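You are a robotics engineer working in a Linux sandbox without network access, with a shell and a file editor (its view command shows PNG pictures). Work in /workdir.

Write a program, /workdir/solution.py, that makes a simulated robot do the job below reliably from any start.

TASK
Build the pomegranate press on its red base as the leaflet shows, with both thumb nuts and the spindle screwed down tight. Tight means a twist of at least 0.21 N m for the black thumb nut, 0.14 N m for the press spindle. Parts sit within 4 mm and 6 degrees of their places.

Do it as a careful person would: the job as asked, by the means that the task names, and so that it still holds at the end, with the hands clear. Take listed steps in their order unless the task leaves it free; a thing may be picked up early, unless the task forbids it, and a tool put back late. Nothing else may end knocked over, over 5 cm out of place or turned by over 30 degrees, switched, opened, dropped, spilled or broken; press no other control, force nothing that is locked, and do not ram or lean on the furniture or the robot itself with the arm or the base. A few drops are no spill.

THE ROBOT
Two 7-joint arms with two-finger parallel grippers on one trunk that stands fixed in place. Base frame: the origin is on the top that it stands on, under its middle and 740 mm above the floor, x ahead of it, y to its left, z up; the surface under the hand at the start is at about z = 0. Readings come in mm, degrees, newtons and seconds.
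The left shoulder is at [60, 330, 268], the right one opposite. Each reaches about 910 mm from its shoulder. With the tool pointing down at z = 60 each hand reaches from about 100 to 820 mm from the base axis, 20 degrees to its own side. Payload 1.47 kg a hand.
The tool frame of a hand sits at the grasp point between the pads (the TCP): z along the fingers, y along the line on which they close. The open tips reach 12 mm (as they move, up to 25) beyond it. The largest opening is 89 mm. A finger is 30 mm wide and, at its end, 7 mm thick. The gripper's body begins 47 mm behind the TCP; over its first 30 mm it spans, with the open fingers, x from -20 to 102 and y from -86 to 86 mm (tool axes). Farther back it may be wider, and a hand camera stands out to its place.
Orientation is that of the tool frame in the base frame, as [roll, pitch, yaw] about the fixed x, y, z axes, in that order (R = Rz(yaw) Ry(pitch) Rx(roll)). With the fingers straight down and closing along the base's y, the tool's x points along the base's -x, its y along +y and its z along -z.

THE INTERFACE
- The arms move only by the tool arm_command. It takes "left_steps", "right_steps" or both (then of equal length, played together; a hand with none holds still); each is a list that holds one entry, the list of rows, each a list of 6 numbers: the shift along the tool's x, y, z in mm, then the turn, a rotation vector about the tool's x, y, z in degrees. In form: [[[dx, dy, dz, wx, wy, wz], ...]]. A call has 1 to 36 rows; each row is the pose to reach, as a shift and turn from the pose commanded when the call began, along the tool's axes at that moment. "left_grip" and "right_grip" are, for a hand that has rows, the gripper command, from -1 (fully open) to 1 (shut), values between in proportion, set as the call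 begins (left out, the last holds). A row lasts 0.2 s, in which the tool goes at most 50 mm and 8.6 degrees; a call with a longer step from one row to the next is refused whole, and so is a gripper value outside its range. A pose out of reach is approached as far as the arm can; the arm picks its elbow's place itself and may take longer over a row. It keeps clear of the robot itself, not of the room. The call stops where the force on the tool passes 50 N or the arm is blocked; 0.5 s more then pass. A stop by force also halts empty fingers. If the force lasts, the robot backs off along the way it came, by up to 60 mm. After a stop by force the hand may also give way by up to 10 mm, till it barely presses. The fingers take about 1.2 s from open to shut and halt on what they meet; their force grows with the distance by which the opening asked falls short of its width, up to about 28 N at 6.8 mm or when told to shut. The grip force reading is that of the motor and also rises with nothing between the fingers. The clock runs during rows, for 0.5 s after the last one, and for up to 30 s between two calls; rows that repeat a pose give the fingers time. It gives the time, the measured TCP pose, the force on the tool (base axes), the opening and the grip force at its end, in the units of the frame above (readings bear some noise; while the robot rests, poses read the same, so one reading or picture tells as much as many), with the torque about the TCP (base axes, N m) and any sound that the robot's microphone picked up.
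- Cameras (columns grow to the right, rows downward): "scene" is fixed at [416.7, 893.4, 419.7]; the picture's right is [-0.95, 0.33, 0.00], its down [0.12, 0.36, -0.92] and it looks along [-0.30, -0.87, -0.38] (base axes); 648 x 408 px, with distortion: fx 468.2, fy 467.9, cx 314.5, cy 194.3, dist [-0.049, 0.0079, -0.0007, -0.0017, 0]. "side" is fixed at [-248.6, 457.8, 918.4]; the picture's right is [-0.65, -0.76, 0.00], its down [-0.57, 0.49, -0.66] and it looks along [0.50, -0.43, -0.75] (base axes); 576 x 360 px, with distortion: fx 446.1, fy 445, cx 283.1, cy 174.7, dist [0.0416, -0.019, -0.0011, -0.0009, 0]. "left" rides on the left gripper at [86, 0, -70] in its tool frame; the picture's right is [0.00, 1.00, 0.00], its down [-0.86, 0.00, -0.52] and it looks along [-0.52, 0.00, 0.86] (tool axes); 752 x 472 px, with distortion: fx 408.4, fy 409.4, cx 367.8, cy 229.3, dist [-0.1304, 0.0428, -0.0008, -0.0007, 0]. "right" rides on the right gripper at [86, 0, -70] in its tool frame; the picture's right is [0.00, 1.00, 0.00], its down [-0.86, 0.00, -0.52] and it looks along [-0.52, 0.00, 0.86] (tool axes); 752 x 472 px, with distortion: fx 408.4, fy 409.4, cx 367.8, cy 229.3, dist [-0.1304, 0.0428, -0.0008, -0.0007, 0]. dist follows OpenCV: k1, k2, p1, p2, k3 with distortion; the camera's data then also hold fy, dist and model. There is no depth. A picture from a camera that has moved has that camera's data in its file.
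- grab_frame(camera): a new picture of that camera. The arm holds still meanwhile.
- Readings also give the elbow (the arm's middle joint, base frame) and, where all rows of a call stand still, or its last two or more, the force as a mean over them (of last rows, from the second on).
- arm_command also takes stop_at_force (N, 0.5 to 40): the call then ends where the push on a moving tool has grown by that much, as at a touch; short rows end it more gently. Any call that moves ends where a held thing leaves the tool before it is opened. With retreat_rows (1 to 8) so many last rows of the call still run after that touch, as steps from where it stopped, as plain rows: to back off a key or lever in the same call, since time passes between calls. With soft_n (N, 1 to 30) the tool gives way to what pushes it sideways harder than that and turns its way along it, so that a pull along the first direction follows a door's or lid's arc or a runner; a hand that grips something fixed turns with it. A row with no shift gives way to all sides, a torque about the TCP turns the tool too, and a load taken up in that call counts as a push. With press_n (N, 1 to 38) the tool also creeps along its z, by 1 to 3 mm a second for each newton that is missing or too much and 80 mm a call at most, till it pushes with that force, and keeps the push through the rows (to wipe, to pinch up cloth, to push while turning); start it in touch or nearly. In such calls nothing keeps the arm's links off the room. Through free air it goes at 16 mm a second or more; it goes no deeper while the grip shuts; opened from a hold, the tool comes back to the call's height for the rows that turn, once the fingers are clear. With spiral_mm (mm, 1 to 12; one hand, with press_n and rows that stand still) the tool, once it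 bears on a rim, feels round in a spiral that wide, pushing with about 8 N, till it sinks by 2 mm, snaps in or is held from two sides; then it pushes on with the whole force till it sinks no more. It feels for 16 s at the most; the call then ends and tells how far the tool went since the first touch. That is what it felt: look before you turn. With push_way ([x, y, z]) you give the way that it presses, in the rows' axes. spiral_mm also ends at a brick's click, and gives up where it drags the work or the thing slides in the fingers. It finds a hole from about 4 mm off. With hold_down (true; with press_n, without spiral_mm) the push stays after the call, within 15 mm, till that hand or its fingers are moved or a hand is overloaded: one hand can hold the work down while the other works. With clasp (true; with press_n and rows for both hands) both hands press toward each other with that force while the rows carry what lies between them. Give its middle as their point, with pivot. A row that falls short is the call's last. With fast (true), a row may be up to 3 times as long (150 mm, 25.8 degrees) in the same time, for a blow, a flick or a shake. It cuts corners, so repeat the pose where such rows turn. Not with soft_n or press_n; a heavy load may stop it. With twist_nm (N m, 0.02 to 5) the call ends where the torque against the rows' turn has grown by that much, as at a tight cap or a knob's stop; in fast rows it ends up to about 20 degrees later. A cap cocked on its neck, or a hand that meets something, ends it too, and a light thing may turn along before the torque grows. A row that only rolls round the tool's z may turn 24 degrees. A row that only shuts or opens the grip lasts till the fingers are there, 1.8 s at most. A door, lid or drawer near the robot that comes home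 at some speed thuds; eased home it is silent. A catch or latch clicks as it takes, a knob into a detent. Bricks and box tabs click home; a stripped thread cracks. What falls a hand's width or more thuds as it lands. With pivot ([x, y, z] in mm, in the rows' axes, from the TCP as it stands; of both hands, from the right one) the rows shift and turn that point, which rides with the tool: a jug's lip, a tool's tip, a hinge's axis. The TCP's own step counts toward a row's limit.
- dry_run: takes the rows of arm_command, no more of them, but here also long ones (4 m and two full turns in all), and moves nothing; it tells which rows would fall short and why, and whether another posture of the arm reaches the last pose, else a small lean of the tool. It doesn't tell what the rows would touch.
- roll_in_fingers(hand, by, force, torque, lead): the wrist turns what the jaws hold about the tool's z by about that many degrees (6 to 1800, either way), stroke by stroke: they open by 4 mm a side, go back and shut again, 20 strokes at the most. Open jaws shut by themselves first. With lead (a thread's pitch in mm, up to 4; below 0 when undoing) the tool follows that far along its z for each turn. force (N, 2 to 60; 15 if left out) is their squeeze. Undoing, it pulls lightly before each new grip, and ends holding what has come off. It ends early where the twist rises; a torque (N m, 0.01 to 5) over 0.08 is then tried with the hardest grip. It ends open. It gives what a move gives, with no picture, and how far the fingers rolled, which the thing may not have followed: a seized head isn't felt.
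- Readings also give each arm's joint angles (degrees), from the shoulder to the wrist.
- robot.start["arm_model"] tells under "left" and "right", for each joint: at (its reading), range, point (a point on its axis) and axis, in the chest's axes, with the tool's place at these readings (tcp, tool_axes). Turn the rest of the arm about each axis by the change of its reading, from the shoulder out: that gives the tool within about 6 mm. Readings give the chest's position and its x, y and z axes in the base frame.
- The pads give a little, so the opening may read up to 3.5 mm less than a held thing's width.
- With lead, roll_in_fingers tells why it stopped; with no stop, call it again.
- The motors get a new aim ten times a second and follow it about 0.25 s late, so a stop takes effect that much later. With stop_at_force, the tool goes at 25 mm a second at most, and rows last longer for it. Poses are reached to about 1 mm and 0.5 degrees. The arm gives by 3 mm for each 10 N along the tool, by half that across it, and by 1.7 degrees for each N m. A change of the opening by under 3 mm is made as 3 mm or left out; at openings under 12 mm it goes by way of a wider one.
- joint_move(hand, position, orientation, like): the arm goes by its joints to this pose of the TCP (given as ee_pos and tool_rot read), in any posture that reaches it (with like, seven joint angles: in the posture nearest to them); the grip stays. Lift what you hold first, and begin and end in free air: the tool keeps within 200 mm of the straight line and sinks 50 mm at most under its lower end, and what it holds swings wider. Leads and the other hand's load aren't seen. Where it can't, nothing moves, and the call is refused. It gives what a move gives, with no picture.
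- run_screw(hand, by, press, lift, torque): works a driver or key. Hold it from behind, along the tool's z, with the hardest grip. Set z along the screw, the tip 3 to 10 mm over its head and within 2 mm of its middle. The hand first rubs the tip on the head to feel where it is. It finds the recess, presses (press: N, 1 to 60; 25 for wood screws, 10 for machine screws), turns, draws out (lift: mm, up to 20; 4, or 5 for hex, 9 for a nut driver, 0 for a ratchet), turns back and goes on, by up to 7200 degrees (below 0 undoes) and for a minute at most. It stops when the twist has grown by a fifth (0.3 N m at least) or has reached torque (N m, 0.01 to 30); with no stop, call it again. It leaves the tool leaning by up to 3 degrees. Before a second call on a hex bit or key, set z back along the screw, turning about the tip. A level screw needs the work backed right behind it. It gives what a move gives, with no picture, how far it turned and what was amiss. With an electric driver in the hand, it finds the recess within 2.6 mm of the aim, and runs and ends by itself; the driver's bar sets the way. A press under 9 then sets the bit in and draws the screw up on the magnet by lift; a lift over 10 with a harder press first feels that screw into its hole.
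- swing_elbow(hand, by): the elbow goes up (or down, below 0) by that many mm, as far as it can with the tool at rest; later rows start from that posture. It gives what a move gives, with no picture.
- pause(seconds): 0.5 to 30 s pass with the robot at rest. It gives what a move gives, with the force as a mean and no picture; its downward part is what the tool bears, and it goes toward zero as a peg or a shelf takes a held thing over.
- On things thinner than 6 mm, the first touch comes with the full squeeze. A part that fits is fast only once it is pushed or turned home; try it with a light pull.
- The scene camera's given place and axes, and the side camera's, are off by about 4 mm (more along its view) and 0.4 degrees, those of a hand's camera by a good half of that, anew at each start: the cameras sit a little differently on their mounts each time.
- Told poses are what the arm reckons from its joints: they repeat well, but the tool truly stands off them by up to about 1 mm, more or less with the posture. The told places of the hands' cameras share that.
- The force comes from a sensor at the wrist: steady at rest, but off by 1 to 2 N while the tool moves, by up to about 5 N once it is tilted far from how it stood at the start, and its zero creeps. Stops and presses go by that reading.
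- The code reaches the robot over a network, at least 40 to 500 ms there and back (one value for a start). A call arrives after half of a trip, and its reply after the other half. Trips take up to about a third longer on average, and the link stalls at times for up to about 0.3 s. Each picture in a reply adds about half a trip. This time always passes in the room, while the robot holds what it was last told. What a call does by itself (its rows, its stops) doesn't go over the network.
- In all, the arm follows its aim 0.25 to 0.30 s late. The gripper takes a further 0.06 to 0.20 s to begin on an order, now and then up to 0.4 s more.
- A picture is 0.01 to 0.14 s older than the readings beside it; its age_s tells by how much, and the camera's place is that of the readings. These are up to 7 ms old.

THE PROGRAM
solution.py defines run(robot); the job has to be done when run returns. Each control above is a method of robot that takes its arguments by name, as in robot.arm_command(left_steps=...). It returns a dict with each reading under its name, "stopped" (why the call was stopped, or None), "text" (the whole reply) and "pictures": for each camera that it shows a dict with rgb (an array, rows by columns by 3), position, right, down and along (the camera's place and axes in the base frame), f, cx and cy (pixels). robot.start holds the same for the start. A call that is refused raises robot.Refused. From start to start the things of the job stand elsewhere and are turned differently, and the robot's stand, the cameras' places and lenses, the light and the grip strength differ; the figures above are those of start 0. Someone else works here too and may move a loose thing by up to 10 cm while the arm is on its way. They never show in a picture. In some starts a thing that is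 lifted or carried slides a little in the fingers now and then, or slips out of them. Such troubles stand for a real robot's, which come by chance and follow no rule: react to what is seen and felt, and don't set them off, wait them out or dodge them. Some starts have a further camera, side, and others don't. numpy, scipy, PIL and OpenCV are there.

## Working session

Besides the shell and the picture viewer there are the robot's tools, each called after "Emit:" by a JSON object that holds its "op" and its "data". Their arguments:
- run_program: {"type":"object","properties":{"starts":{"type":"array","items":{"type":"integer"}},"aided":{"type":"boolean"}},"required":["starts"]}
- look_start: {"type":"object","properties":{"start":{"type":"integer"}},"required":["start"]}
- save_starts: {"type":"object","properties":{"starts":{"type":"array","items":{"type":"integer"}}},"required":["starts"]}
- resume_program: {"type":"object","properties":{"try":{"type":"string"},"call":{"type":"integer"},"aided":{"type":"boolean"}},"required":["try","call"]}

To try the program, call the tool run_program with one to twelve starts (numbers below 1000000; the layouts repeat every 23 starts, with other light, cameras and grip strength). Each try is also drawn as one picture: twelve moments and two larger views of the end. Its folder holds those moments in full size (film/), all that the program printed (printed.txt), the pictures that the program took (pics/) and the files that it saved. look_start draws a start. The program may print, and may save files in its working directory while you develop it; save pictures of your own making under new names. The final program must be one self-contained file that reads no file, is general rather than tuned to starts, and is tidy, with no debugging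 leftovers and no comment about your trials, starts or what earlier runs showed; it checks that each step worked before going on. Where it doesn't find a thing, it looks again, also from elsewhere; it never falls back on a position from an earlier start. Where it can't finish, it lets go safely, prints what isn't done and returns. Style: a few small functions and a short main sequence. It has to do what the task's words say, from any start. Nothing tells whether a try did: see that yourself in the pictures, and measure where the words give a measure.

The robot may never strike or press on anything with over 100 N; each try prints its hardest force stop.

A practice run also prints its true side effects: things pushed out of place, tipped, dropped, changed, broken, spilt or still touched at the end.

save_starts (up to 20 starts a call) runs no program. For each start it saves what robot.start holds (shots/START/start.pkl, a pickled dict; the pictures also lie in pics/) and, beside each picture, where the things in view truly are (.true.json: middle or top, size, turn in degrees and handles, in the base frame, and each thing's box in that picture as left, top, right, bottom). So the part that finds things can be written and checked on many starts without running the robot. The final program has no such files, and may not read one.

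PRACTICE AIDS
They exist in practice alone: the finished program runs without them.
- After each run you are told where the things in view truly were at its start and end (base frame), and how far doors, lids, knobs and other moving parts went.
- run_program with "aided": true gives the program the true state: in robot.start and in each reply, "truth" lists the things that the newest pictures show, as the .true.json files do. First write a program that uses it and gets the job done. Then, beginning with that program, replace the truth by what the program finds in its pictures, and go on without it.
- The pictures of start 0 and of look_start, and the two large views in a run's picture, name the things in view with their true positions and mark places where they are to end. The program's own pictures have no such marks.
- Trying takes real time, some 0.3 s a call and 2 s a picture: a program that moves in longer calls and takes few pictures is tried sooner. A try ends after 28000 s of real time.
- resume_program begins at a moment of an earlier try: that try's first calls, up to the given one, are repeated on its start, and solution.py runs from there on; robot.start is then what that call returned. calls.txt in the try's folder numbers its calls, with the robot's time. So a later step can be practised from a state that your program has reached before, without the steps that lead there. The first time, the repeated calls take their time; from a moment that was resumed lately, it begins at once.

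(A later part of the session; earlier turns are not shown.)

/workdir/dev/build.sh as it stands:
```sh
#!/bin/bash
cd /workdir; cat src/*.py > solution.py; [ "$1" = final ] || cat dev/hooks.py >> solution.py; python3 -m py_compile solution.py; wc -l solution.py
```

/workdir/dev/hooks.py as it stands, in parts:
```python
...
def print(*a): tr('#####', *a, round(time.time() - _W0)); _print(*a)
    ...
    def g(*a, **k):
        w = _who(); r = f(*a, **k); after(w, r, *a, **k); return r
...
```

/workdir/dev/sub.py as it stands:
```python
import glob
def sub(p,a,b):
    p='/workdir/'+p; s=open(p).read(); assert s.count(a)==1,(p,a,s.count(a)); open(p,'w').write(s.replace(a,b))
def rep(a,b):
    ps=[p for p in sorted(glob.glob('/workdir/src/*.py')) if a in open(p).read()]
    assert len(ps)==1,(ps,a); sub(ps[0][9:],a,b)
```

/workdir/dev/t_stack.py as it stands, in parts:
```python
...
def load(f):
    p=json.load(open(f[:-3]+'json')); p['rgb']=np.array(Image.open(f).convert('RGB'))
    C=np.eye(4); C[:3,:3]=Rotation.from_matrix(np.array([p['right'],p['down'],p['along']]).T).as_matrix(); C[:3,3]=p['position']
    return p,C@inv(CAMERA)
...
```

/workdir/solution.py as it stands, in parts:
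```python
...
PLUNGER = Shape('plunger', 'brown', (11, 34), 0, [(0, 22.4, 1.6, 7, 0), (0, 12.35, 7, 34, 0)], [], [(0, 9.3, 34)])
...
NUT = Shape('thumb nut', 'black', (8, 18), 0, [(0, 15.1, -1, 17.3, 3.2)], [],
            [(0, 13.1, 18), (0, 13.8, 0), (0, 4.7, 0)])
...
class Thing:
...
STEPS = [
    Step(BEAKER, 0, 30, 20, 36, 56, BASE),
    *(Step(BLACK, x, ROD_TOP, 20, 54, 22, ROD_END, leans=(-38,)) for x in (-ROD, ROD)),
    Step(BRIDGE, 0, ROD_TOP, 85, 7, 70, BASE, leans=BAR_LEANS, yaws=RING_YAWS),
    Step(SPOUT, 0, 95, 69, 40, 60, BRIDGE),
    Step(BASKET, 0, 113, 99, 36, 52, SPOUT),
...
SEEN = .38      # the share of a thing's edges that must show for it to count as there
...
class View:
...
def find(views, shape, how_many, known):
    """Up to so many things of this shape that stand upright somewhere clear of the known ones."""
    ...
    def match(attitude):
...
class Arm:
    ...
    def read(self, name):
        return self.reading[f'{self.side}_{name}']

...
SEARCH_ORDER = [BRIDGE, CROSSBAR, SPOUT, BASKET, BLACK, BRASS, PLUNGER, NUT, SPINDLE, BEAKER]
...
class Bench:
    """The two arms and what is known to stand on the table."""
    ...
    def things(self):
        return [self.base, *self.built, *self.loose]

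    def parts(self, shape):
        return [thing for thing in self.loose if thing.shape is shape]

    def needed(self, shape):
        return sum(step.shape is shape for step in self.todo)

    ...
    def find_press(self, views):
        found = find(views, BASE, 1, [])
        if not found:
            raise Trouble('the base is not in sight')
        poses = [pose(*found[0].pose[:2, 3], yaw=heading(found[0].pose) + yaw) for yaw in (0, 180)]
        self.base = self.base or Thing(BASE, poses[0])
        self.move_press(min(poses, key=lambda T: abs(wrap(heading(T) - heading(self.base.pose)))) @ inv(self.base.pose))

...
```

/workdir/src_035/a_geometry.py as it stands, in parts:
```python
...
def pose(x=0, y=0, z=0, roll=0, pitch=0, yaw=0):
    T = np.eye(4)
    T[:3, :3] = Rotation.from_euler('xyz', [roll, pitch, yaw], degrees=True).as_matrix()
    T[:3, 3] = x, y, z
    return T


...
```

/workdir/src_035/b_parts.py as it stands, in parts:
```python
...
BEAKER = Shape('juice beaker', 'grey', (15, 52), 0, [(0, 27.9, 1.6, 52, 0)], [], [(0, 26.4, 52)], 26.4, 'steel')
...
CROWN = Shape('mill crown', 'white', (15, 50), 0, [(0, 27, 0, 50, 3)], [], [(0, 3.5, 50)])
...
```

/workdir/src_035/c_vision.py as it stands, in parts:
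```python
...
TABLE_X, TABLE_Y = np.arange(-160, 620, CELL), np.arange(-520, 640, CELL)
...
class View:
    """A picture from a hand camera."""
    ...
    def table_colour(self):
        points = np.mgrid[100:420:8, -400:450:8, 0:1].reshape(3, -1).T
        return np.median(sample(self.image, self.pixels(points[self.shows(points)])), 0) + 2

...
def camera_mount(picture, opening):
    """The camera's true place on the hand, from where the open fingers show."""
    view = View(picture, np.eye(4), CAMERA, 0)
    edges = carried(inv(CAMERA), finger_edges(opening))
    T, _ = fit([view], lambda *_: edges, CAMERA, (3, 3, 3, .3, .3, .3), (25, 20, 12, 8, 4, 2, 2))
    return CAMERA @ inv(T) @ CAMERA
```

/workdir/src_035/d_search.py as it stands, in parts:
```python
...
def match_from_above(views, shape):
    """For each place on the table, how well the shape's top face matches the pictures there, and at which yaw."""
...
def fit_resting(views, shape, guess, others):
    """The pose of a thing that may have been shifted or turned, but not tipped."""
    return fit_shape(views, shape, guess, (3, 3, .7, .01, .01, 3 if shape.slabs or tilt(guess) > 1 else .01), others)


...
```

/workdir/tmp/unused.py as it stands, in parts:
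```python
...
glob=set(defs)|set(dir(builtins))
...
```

View /workdir/tmp/a.png

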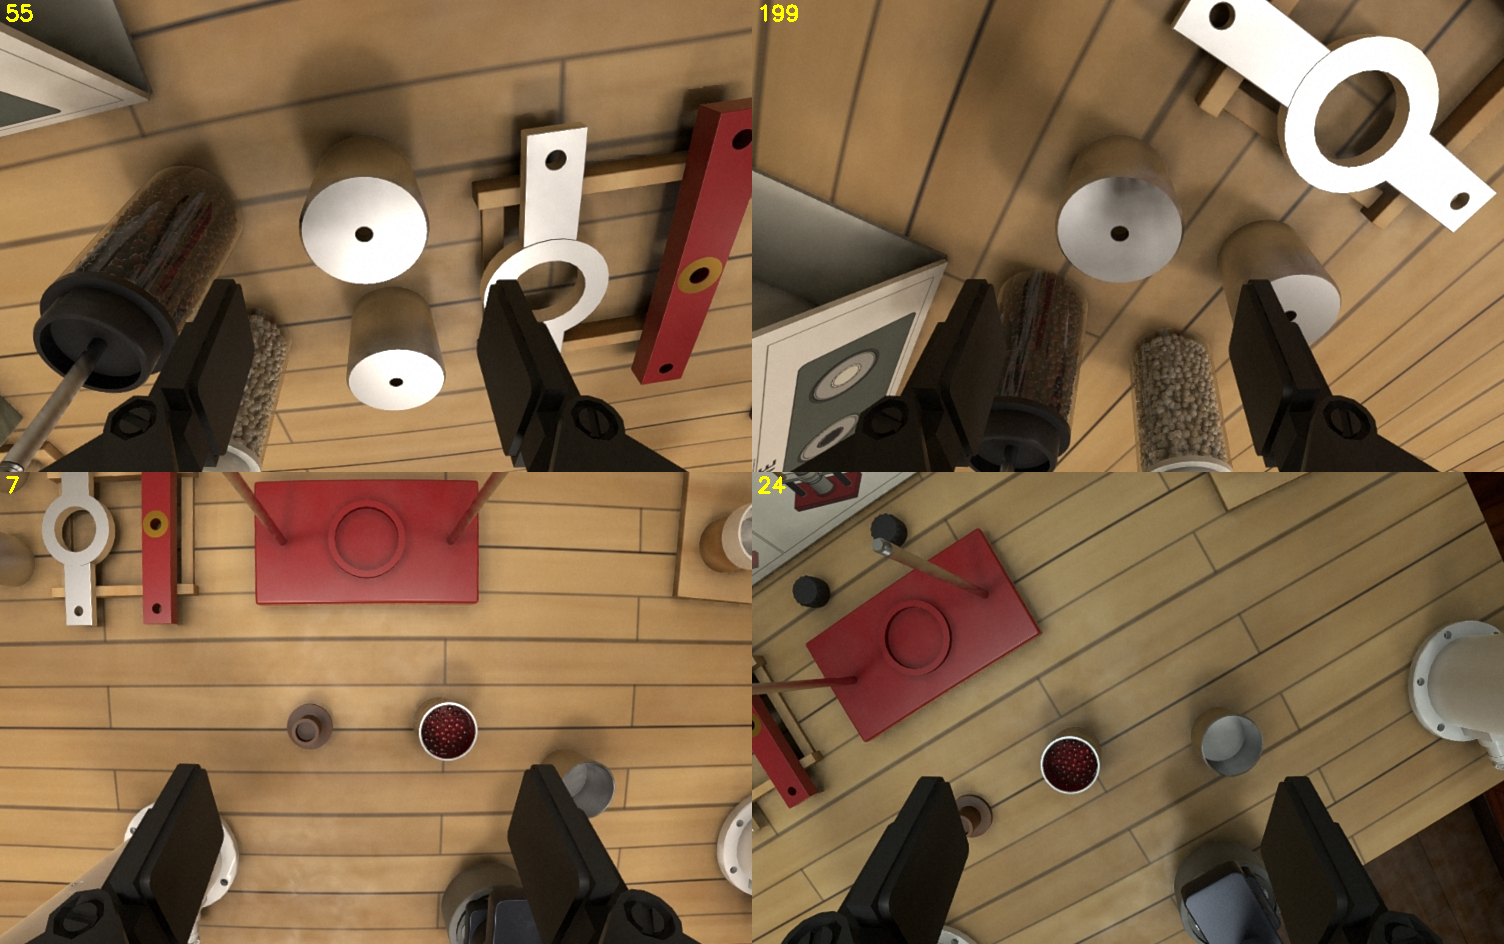

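```bash
cd /workdir/dev && sed -e '/^for s in map/,$d' t_stack.py > t_cr.py && cat >> t_cr.py <<'E'
def survey_views(d,first=0,n=9):
    fs=[g for n_,g in sorted((int(g.split('/')[-1].split('_')[0]),g) for g in glob.glob(d+'/pics/*.png')) if n_]
    M={};W={};out=[]
    for h in 'left','right':
        p,H=load(next(f for f in fs if h in f)); M[h]=camera_mount(p,88.8); W[h]=View(p,H,M[h],88.8).table_colour()
    for f in fs[first:first+n]:
        h='left' if 'left' in f else 'right'; p,H=load(f); v=View(p,H,M[h],88.8); v.wood=W[h]; out.append(v)
    return out
if __name__=='__main__':
  for s in sys.argv[1:]:
    d=glob.glob(f'/workdir/runs/0[23]?_start{s}')[0]; views=survey_views(d,n=9 if int(s)>111 else 7)
    score,_=match_from_above(views,BEAKER); sc,_=match_from_above(views,CROWN); out=f'{s}'
    for _ in range(3):
        r,c=np.unravel_index(score.argmax(),score.shape); b=score[r,c]
        if b<.4: break
        G=pose(TABLE_X[c],TABLE_Y[r]); score[np.hypot(TABLE_X-G[0,3],TABLE_Y[:,None]-G[1,3])<24]=0
        T,q=fit_resting(views,BEAKER,G,[]); U,qc=fit_resting(views,CROWN,G,[])
        out+=f' | ({G[0,3]:.0f},{G[1,3]:.0f}) sc {b:.2f}/{sc[r-2:r+3,c-2:c+3].max():.2f} q {q:.2f}/{qc:.2f}'
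    print(out,flush=True)
E
time (OMP_NUM_THREADS=1 python3 t_cr.py 148 125 117 130 131 149 141 142 143 144 145 146 147 150 151 152 112 113 > ../tmp/s1.txt 2>&1 & OMP_NUM_THREADS=1 python3 t_cr.py 114 115 116 118 119 120 121 122 123 124 126 127 128 129 132 133 134 135 > ../tmp/s2.txt 2>&1; wait); cat ../tmp/s1.txt ../tmp/s2.txt
```

```text
148 | (385,-236) sc 0.88/0.64 q 0.52/0.36 | (465,498) sc 0.82/0.85 q 0.41/0.56 | (146,-74) sc 0.79/0.61 q 0.57/0.41
125 | (384,-234) sc 0.88/0.65 q 0.49/0.35 | (146,-72) sc 0.82/0.62 q 0.59/0.43 | (465,498) sc 0.75/0.84 q 0.45/0.68
117 | (264,-229) sc 0.89/0.66 q 0.48/0.35 | (65,-199) sc 0.82/0.62 q 0.64/0.46 | (360,620) sc 0.45/0.00 q 0.45/0.40
130 | (266,-222) sc 0.88/0.65 q 0.50/0.34 | (172,-119) sc 0.84/0.63 q 0.63/0.45 | (362,626) sc 0.47/0.00 q 0.43/0.43
131 | (254,-216) sc 0.89/0.68 q 0.50/0.41 | (136,-158) sc 0.83/0.54 q 0.62/0.47 | (361,626) sc 0.44/0.00 q 0.44/0.44
149 | (311,-235) sc 0.88/0.65 q 0.52/0.37 | (30,-146) sc 0.64/0.44 q 0.56/0.40 | (361,624) sc 0.45/0.00 q 0.48/0.51
141 | (350,-190) sc 0.87/0.60 q 0.51/0.42 | (106,-69) sc 0.76/0.58 q 0.57/0.43
142 | (289,-241) sc 0.87/0.65 q 0.52/0.35 | (102,-115) sc 0.82/0.59 q 0.60/0.45 | (364,626) sc 0.45/0.00 q 0.48/0.45
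143 | (272,-232) sc 0.89/0.68 q 0.51/0.43 | (158,-234) sc 0.81/0.56 q 0.62/0.41 | (361,626) sc 0.45/0.00 q 0.44/0.47
144 | (262,-215) sc 0.88/0.68 q 0.49/0.37 | (65,-158) sc 0.84/0.47 q 0.62/0.44 | (360,626) sc 0.45/0.00 q 0.46/0.43
145 | (275,-214) sc 0.89/0.67 q 0.52/0.42 | (99,-222) sc 0.81/0.42 q 0.58/0.41 | (271,498) sc 0.52/0.66 q 0.47/0.61
146 | (288,-240) sc 0.88/0.67 q 0.54/0.40 | (109,-200) sc 0.83/0.51 q 0.64/0.46 | (361,624) sc 0.45/0.00 q 0.47/0.43
147 | (266,-211) sc 0.90/0.68 q 0.52/0.42 | (155,-258) sc 0.79/0.56 q 0.67/0.45 | (361,628) sc 0.47/0.00 q 0.44/0.41
150 | (321,-190) sc 0.87/0.63 q 0.50/0.39 | (105,-159) sc 0.80/0.38 q 0.63/0.47
151 | (260,-226) sc 0.88/0.64 q 0.51/0.34 | (62,-222) sc 0.79/0.54 q 0.59/0.40 | (272,498) sc 0.51/0.62 q 0.43/0.57
152 | (256,-198) sc 0.88/0.66 q 0.55/0.38 | (40,-142) sc 0.71/0.43 q 0.57/0.40 | (360,624) sc 0.45/0.00 q 0.49/0.47
112 | (325,-234) sc 0.86/0.59 q 0.53/0.42 | (218,-252) sc 0.81/0.54 q 0.60/0.48 | (364,626) sc 0.45/0.00 q 0.51/0.45
113 | (314,-231) sc 0.89/0.67 q 0.50/0.39 | (166,-196) sc 0.83/0.47 q 0.58/0.40 | (272,496) sc 0.52/0.66 q 0.48/0.58
114 | (258,-188) sc 0.89/0.66 q 0.53/0.47 | (78,-195) sc 0.84/0.58 q 0.68/0.47 | (364,626) sc 0.45/0.00 q 0.48/0.43
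115 | (301,-231) sc 0.85/0.65 q 0.54/0.37 | (130,-241) sc 0.78/0.55 q 0.66/0.44 | (274,498) sc 0.47/0.57 q 0.43/0.59
116 | (328,-229) sc 0.89/0.64 q 0.54/0.43 | (78,-190) sc 0.86/0.52 q 0.68/0.47 | (362,624) sc 0.46/0.00 q 0.48/0.43
118 | (350,-190) sc 0.88/0.61 q 0.48/0.41 | (106,-69) sc 0.76/0.57 q 0.60/0.37
119 | (288,-242) sc 0.88/0.67 q 0.52/0.37 | (102,-116) sc 0.83/0.60 q 0.64/0.46 | (362,626) sc 0.45/0.00 q 0.46/0.39
120 | (272,-234) sc 0.89/0.65 q 0.52/0.32 | (156,-232) sc 0.83/0.63 q 0.63/0.44 | (361,619) sc 0.45/0.00 q 0.50/0.38
121 | (262,-216) sc 0.88/0.65 q 0.50/0.34 | (65,-159) sc 0.80/0.58 q 0.61/0.40 | (361,625) sc 0.43/0.00 q 0.46/0.44
122 | (275,-214) sc 0.88/0.69 q 0.48/0.42 | (99,-222) sc 0.83/0.54 q 0.66/0.38 | (360,626) sc 0.46/0.00 q 0.39/0.45
123 | (289,-241) sc 0.89/0.63 q 0.51/0.32 | (109,-200) sc 0.86/0.62 q 0.65/0.49 | (361,624) sc 0.46/0.00 q 0.46/0.44
124 | (266,-211) sc 0.90/0.67 q 0.53/0.39 | (156,-258) sc 0.82/0.64 q 0.63/0.47 | (361,620) sc 0.45/0.00 q 0.44/0.43
126 | (310,-235) sc 0.89/0.64 q 0.51/0.38 | (30,-146) sc 0.70/0.44 q 0.53/0.43 | (361,626) sc 0.47/0.00 q 0.47/0.45
127 | (322,-190) sc 0.88/0.62 q 0.52/0.41 | (106,-158) sc 0.81/0.40 q 0.62/0.45
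128 | (261,-225) sc 0.89/0.70 q 0.48/0.44 | (64,-221) sc 0.73/0.41 q 0.59/0.45 | (361,626) sc 0.46/0.00 q 0.48/0.43
129 | (258,-196) sc 0.90/0.69 q 0.53/0.48 | (40,-141) sc 0.70/0.44 q 0.66/0.45 | (361,626) sc 0.45/0.00 q 0.41/0.48
132 | (281,-241) sc 0.88/0.66 q 0.52/0.32 | (216,-101) sc 0.82/0.63 q 0.57/0.36 | (360,620) sc 0.45/0.00 q 0.47/0.44
133 | (252,-230) sc 0.89/0.68 q 0.49/0.38 | (65,-145) sc 0.86/0.43 q 0.65/0.45 | (361,625) sc 0.45/0.00 q 0.46/0.39
134 | (280,-245) sc 0.89/0.66 q 0.50/0.34 | (139,-106) sc 0.82/0.60 q 0.60/0.42 | (361,626) sc 0.47/0.00 q 0.51/0.42
135 | (322,-232) sc 0.89/0.63 q 0.54/0.37 | (215,-252) sc 0.83/0.62 q 0.66/0.47 | (361,626) sc 0.46/0.00 q 0.47/0.42
real	1m32.573s
user	2m53.170s
sys	0m5.500s
```

```bash
cd /workdir && PYTHONPATH=dev python3 - <<'E'
from sub import rep
rep("""        T, quality = fit_resting(views, shape, tried[-1], known)
        if quality > SEEN:
            found.append(Thing(shape, T))
""","""        T, quality = fit_resting(views, shape, tried[-1], known)
        rival = fit_resting(views, LOOKALIKES[shape], tried[-1], known)[1] if shape in LOOKALIKES else 0
        if quality > max(SEEN, rival):
            found.append(Thing(shape, T))
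""")
rep("""SQUAT = (PLUNGER, NUT)              # these right themselves if set down aslant
""","""SQUAT = (PLUNGER, NUT)              # these right themselves if set down aslant
LOOKALIKES = {BEAKER: CROWN}        # things at the next workplace that are of nearly a part's size and colour
""")
E
dev/build.sh final; awk 'length>120' solution.py; python3 tmp/unused.py
cd dev; cat > t_cr2.py <<'E'
exec(open('t_cr.py').read().split("if __name__")[0])
for s in sys.argv[1:]:
    d=glob.glob(f'/workdir/runs/0[23]?_start{s}')[0]; views=survey_views(d)
    b=Bench.__new__(Bench); b.todo,b.base,b.built,b.loose=list(STEPS),None,[],[]
    b.find_press(views)
    for shape in SEARCH_ORDER: b.loose+=find(views,shape,b.needed(shape),b.things())
    b.loose+=find(views,CROWN,2,b.things())
    print(s,len(b.loose),'beaker',[t.pose[:2,3].round() for t in b.parts(BEAKER)],'crowns',[t.pose[:2,3].round() for t in b.parts(CROWN)],flush=True)
E
(OMP_NUM_THREADS=1 python3 t_cr2.py 148 149 126 > ../tmp/s1.txt 2>&1 & OMP_NUM_THREADS=1 python3 t_cr2.py 125 145 152 > ../tmp/s2.txt 2>&1; wait); cat ../tmp/s1.txt ../tmp/s2.txt
cd ..; python3 - <<'E'
import glob,re,cv2,numpy as np
short={'arm_command':'a','pause':'p','grab_frame':'G','joint_move':'J','dry_run':'d','swing_elbow':'E'}
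ims=[]
for s in 117,125,130,131,149,151,152:
    d=glob.glob(f'runs/03?_start{s}')[0]; seq=''.join(short[l.split()[3]] for l in open(d+'/calls.txt'))
    fs=[g for n,g in sorted((int(g.split('/')[-1].split('_')[0]),g) for g in glob.glob(d+'/pics/*.png')) if n]
    for m in re.finditer(r'(?:a*J+a*pG){8,}',seq):
        i=m.start()
        if i>5 and re.match('a{3}J',seq[i:]) and seq[i-1]=='G':
            k=seq[:i].count('G')-1; im=cv2.resize(cv2.imread(fs[k]),None,fx=.45,fy=.45,interpolation=cv2.INTER_AREA); cv2.putText(im,f'{s} pic {k}',(5,20),0,.6,(0,255,255),2); ims.append(im)
while len(ims)%4: ims.append(ims[0]*0)
cv2.imwrite('tmp/a.png',np.vstack([np.hstack(ims[i:i+4]) for i in range(0,len(ims),4)]))
E
```

```text
1549 solution.py
148 15 beaker [array([147., -74.])] crowns [array([371., 499.]), array([466., 499.])]
149 15 beaker [array([  30., -147.])] crowns [array([365., 498.]), array([270., 498.])]
126 15 beaker [array([  29., -146.])] crowns [array([366., 500.]), array([271., 499.])]
125 15 beaker [array([145., -72.])] crowns [array([370., 499.]), array([465., 499.])]
145 15 beaker [array([  99., -224.])] crowns [array([364., 500.]), array([270., 499.])]
152 15 beaker [array([  39., -141.])] crowns [array([364., 498.]), array([269., 499.])]
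```

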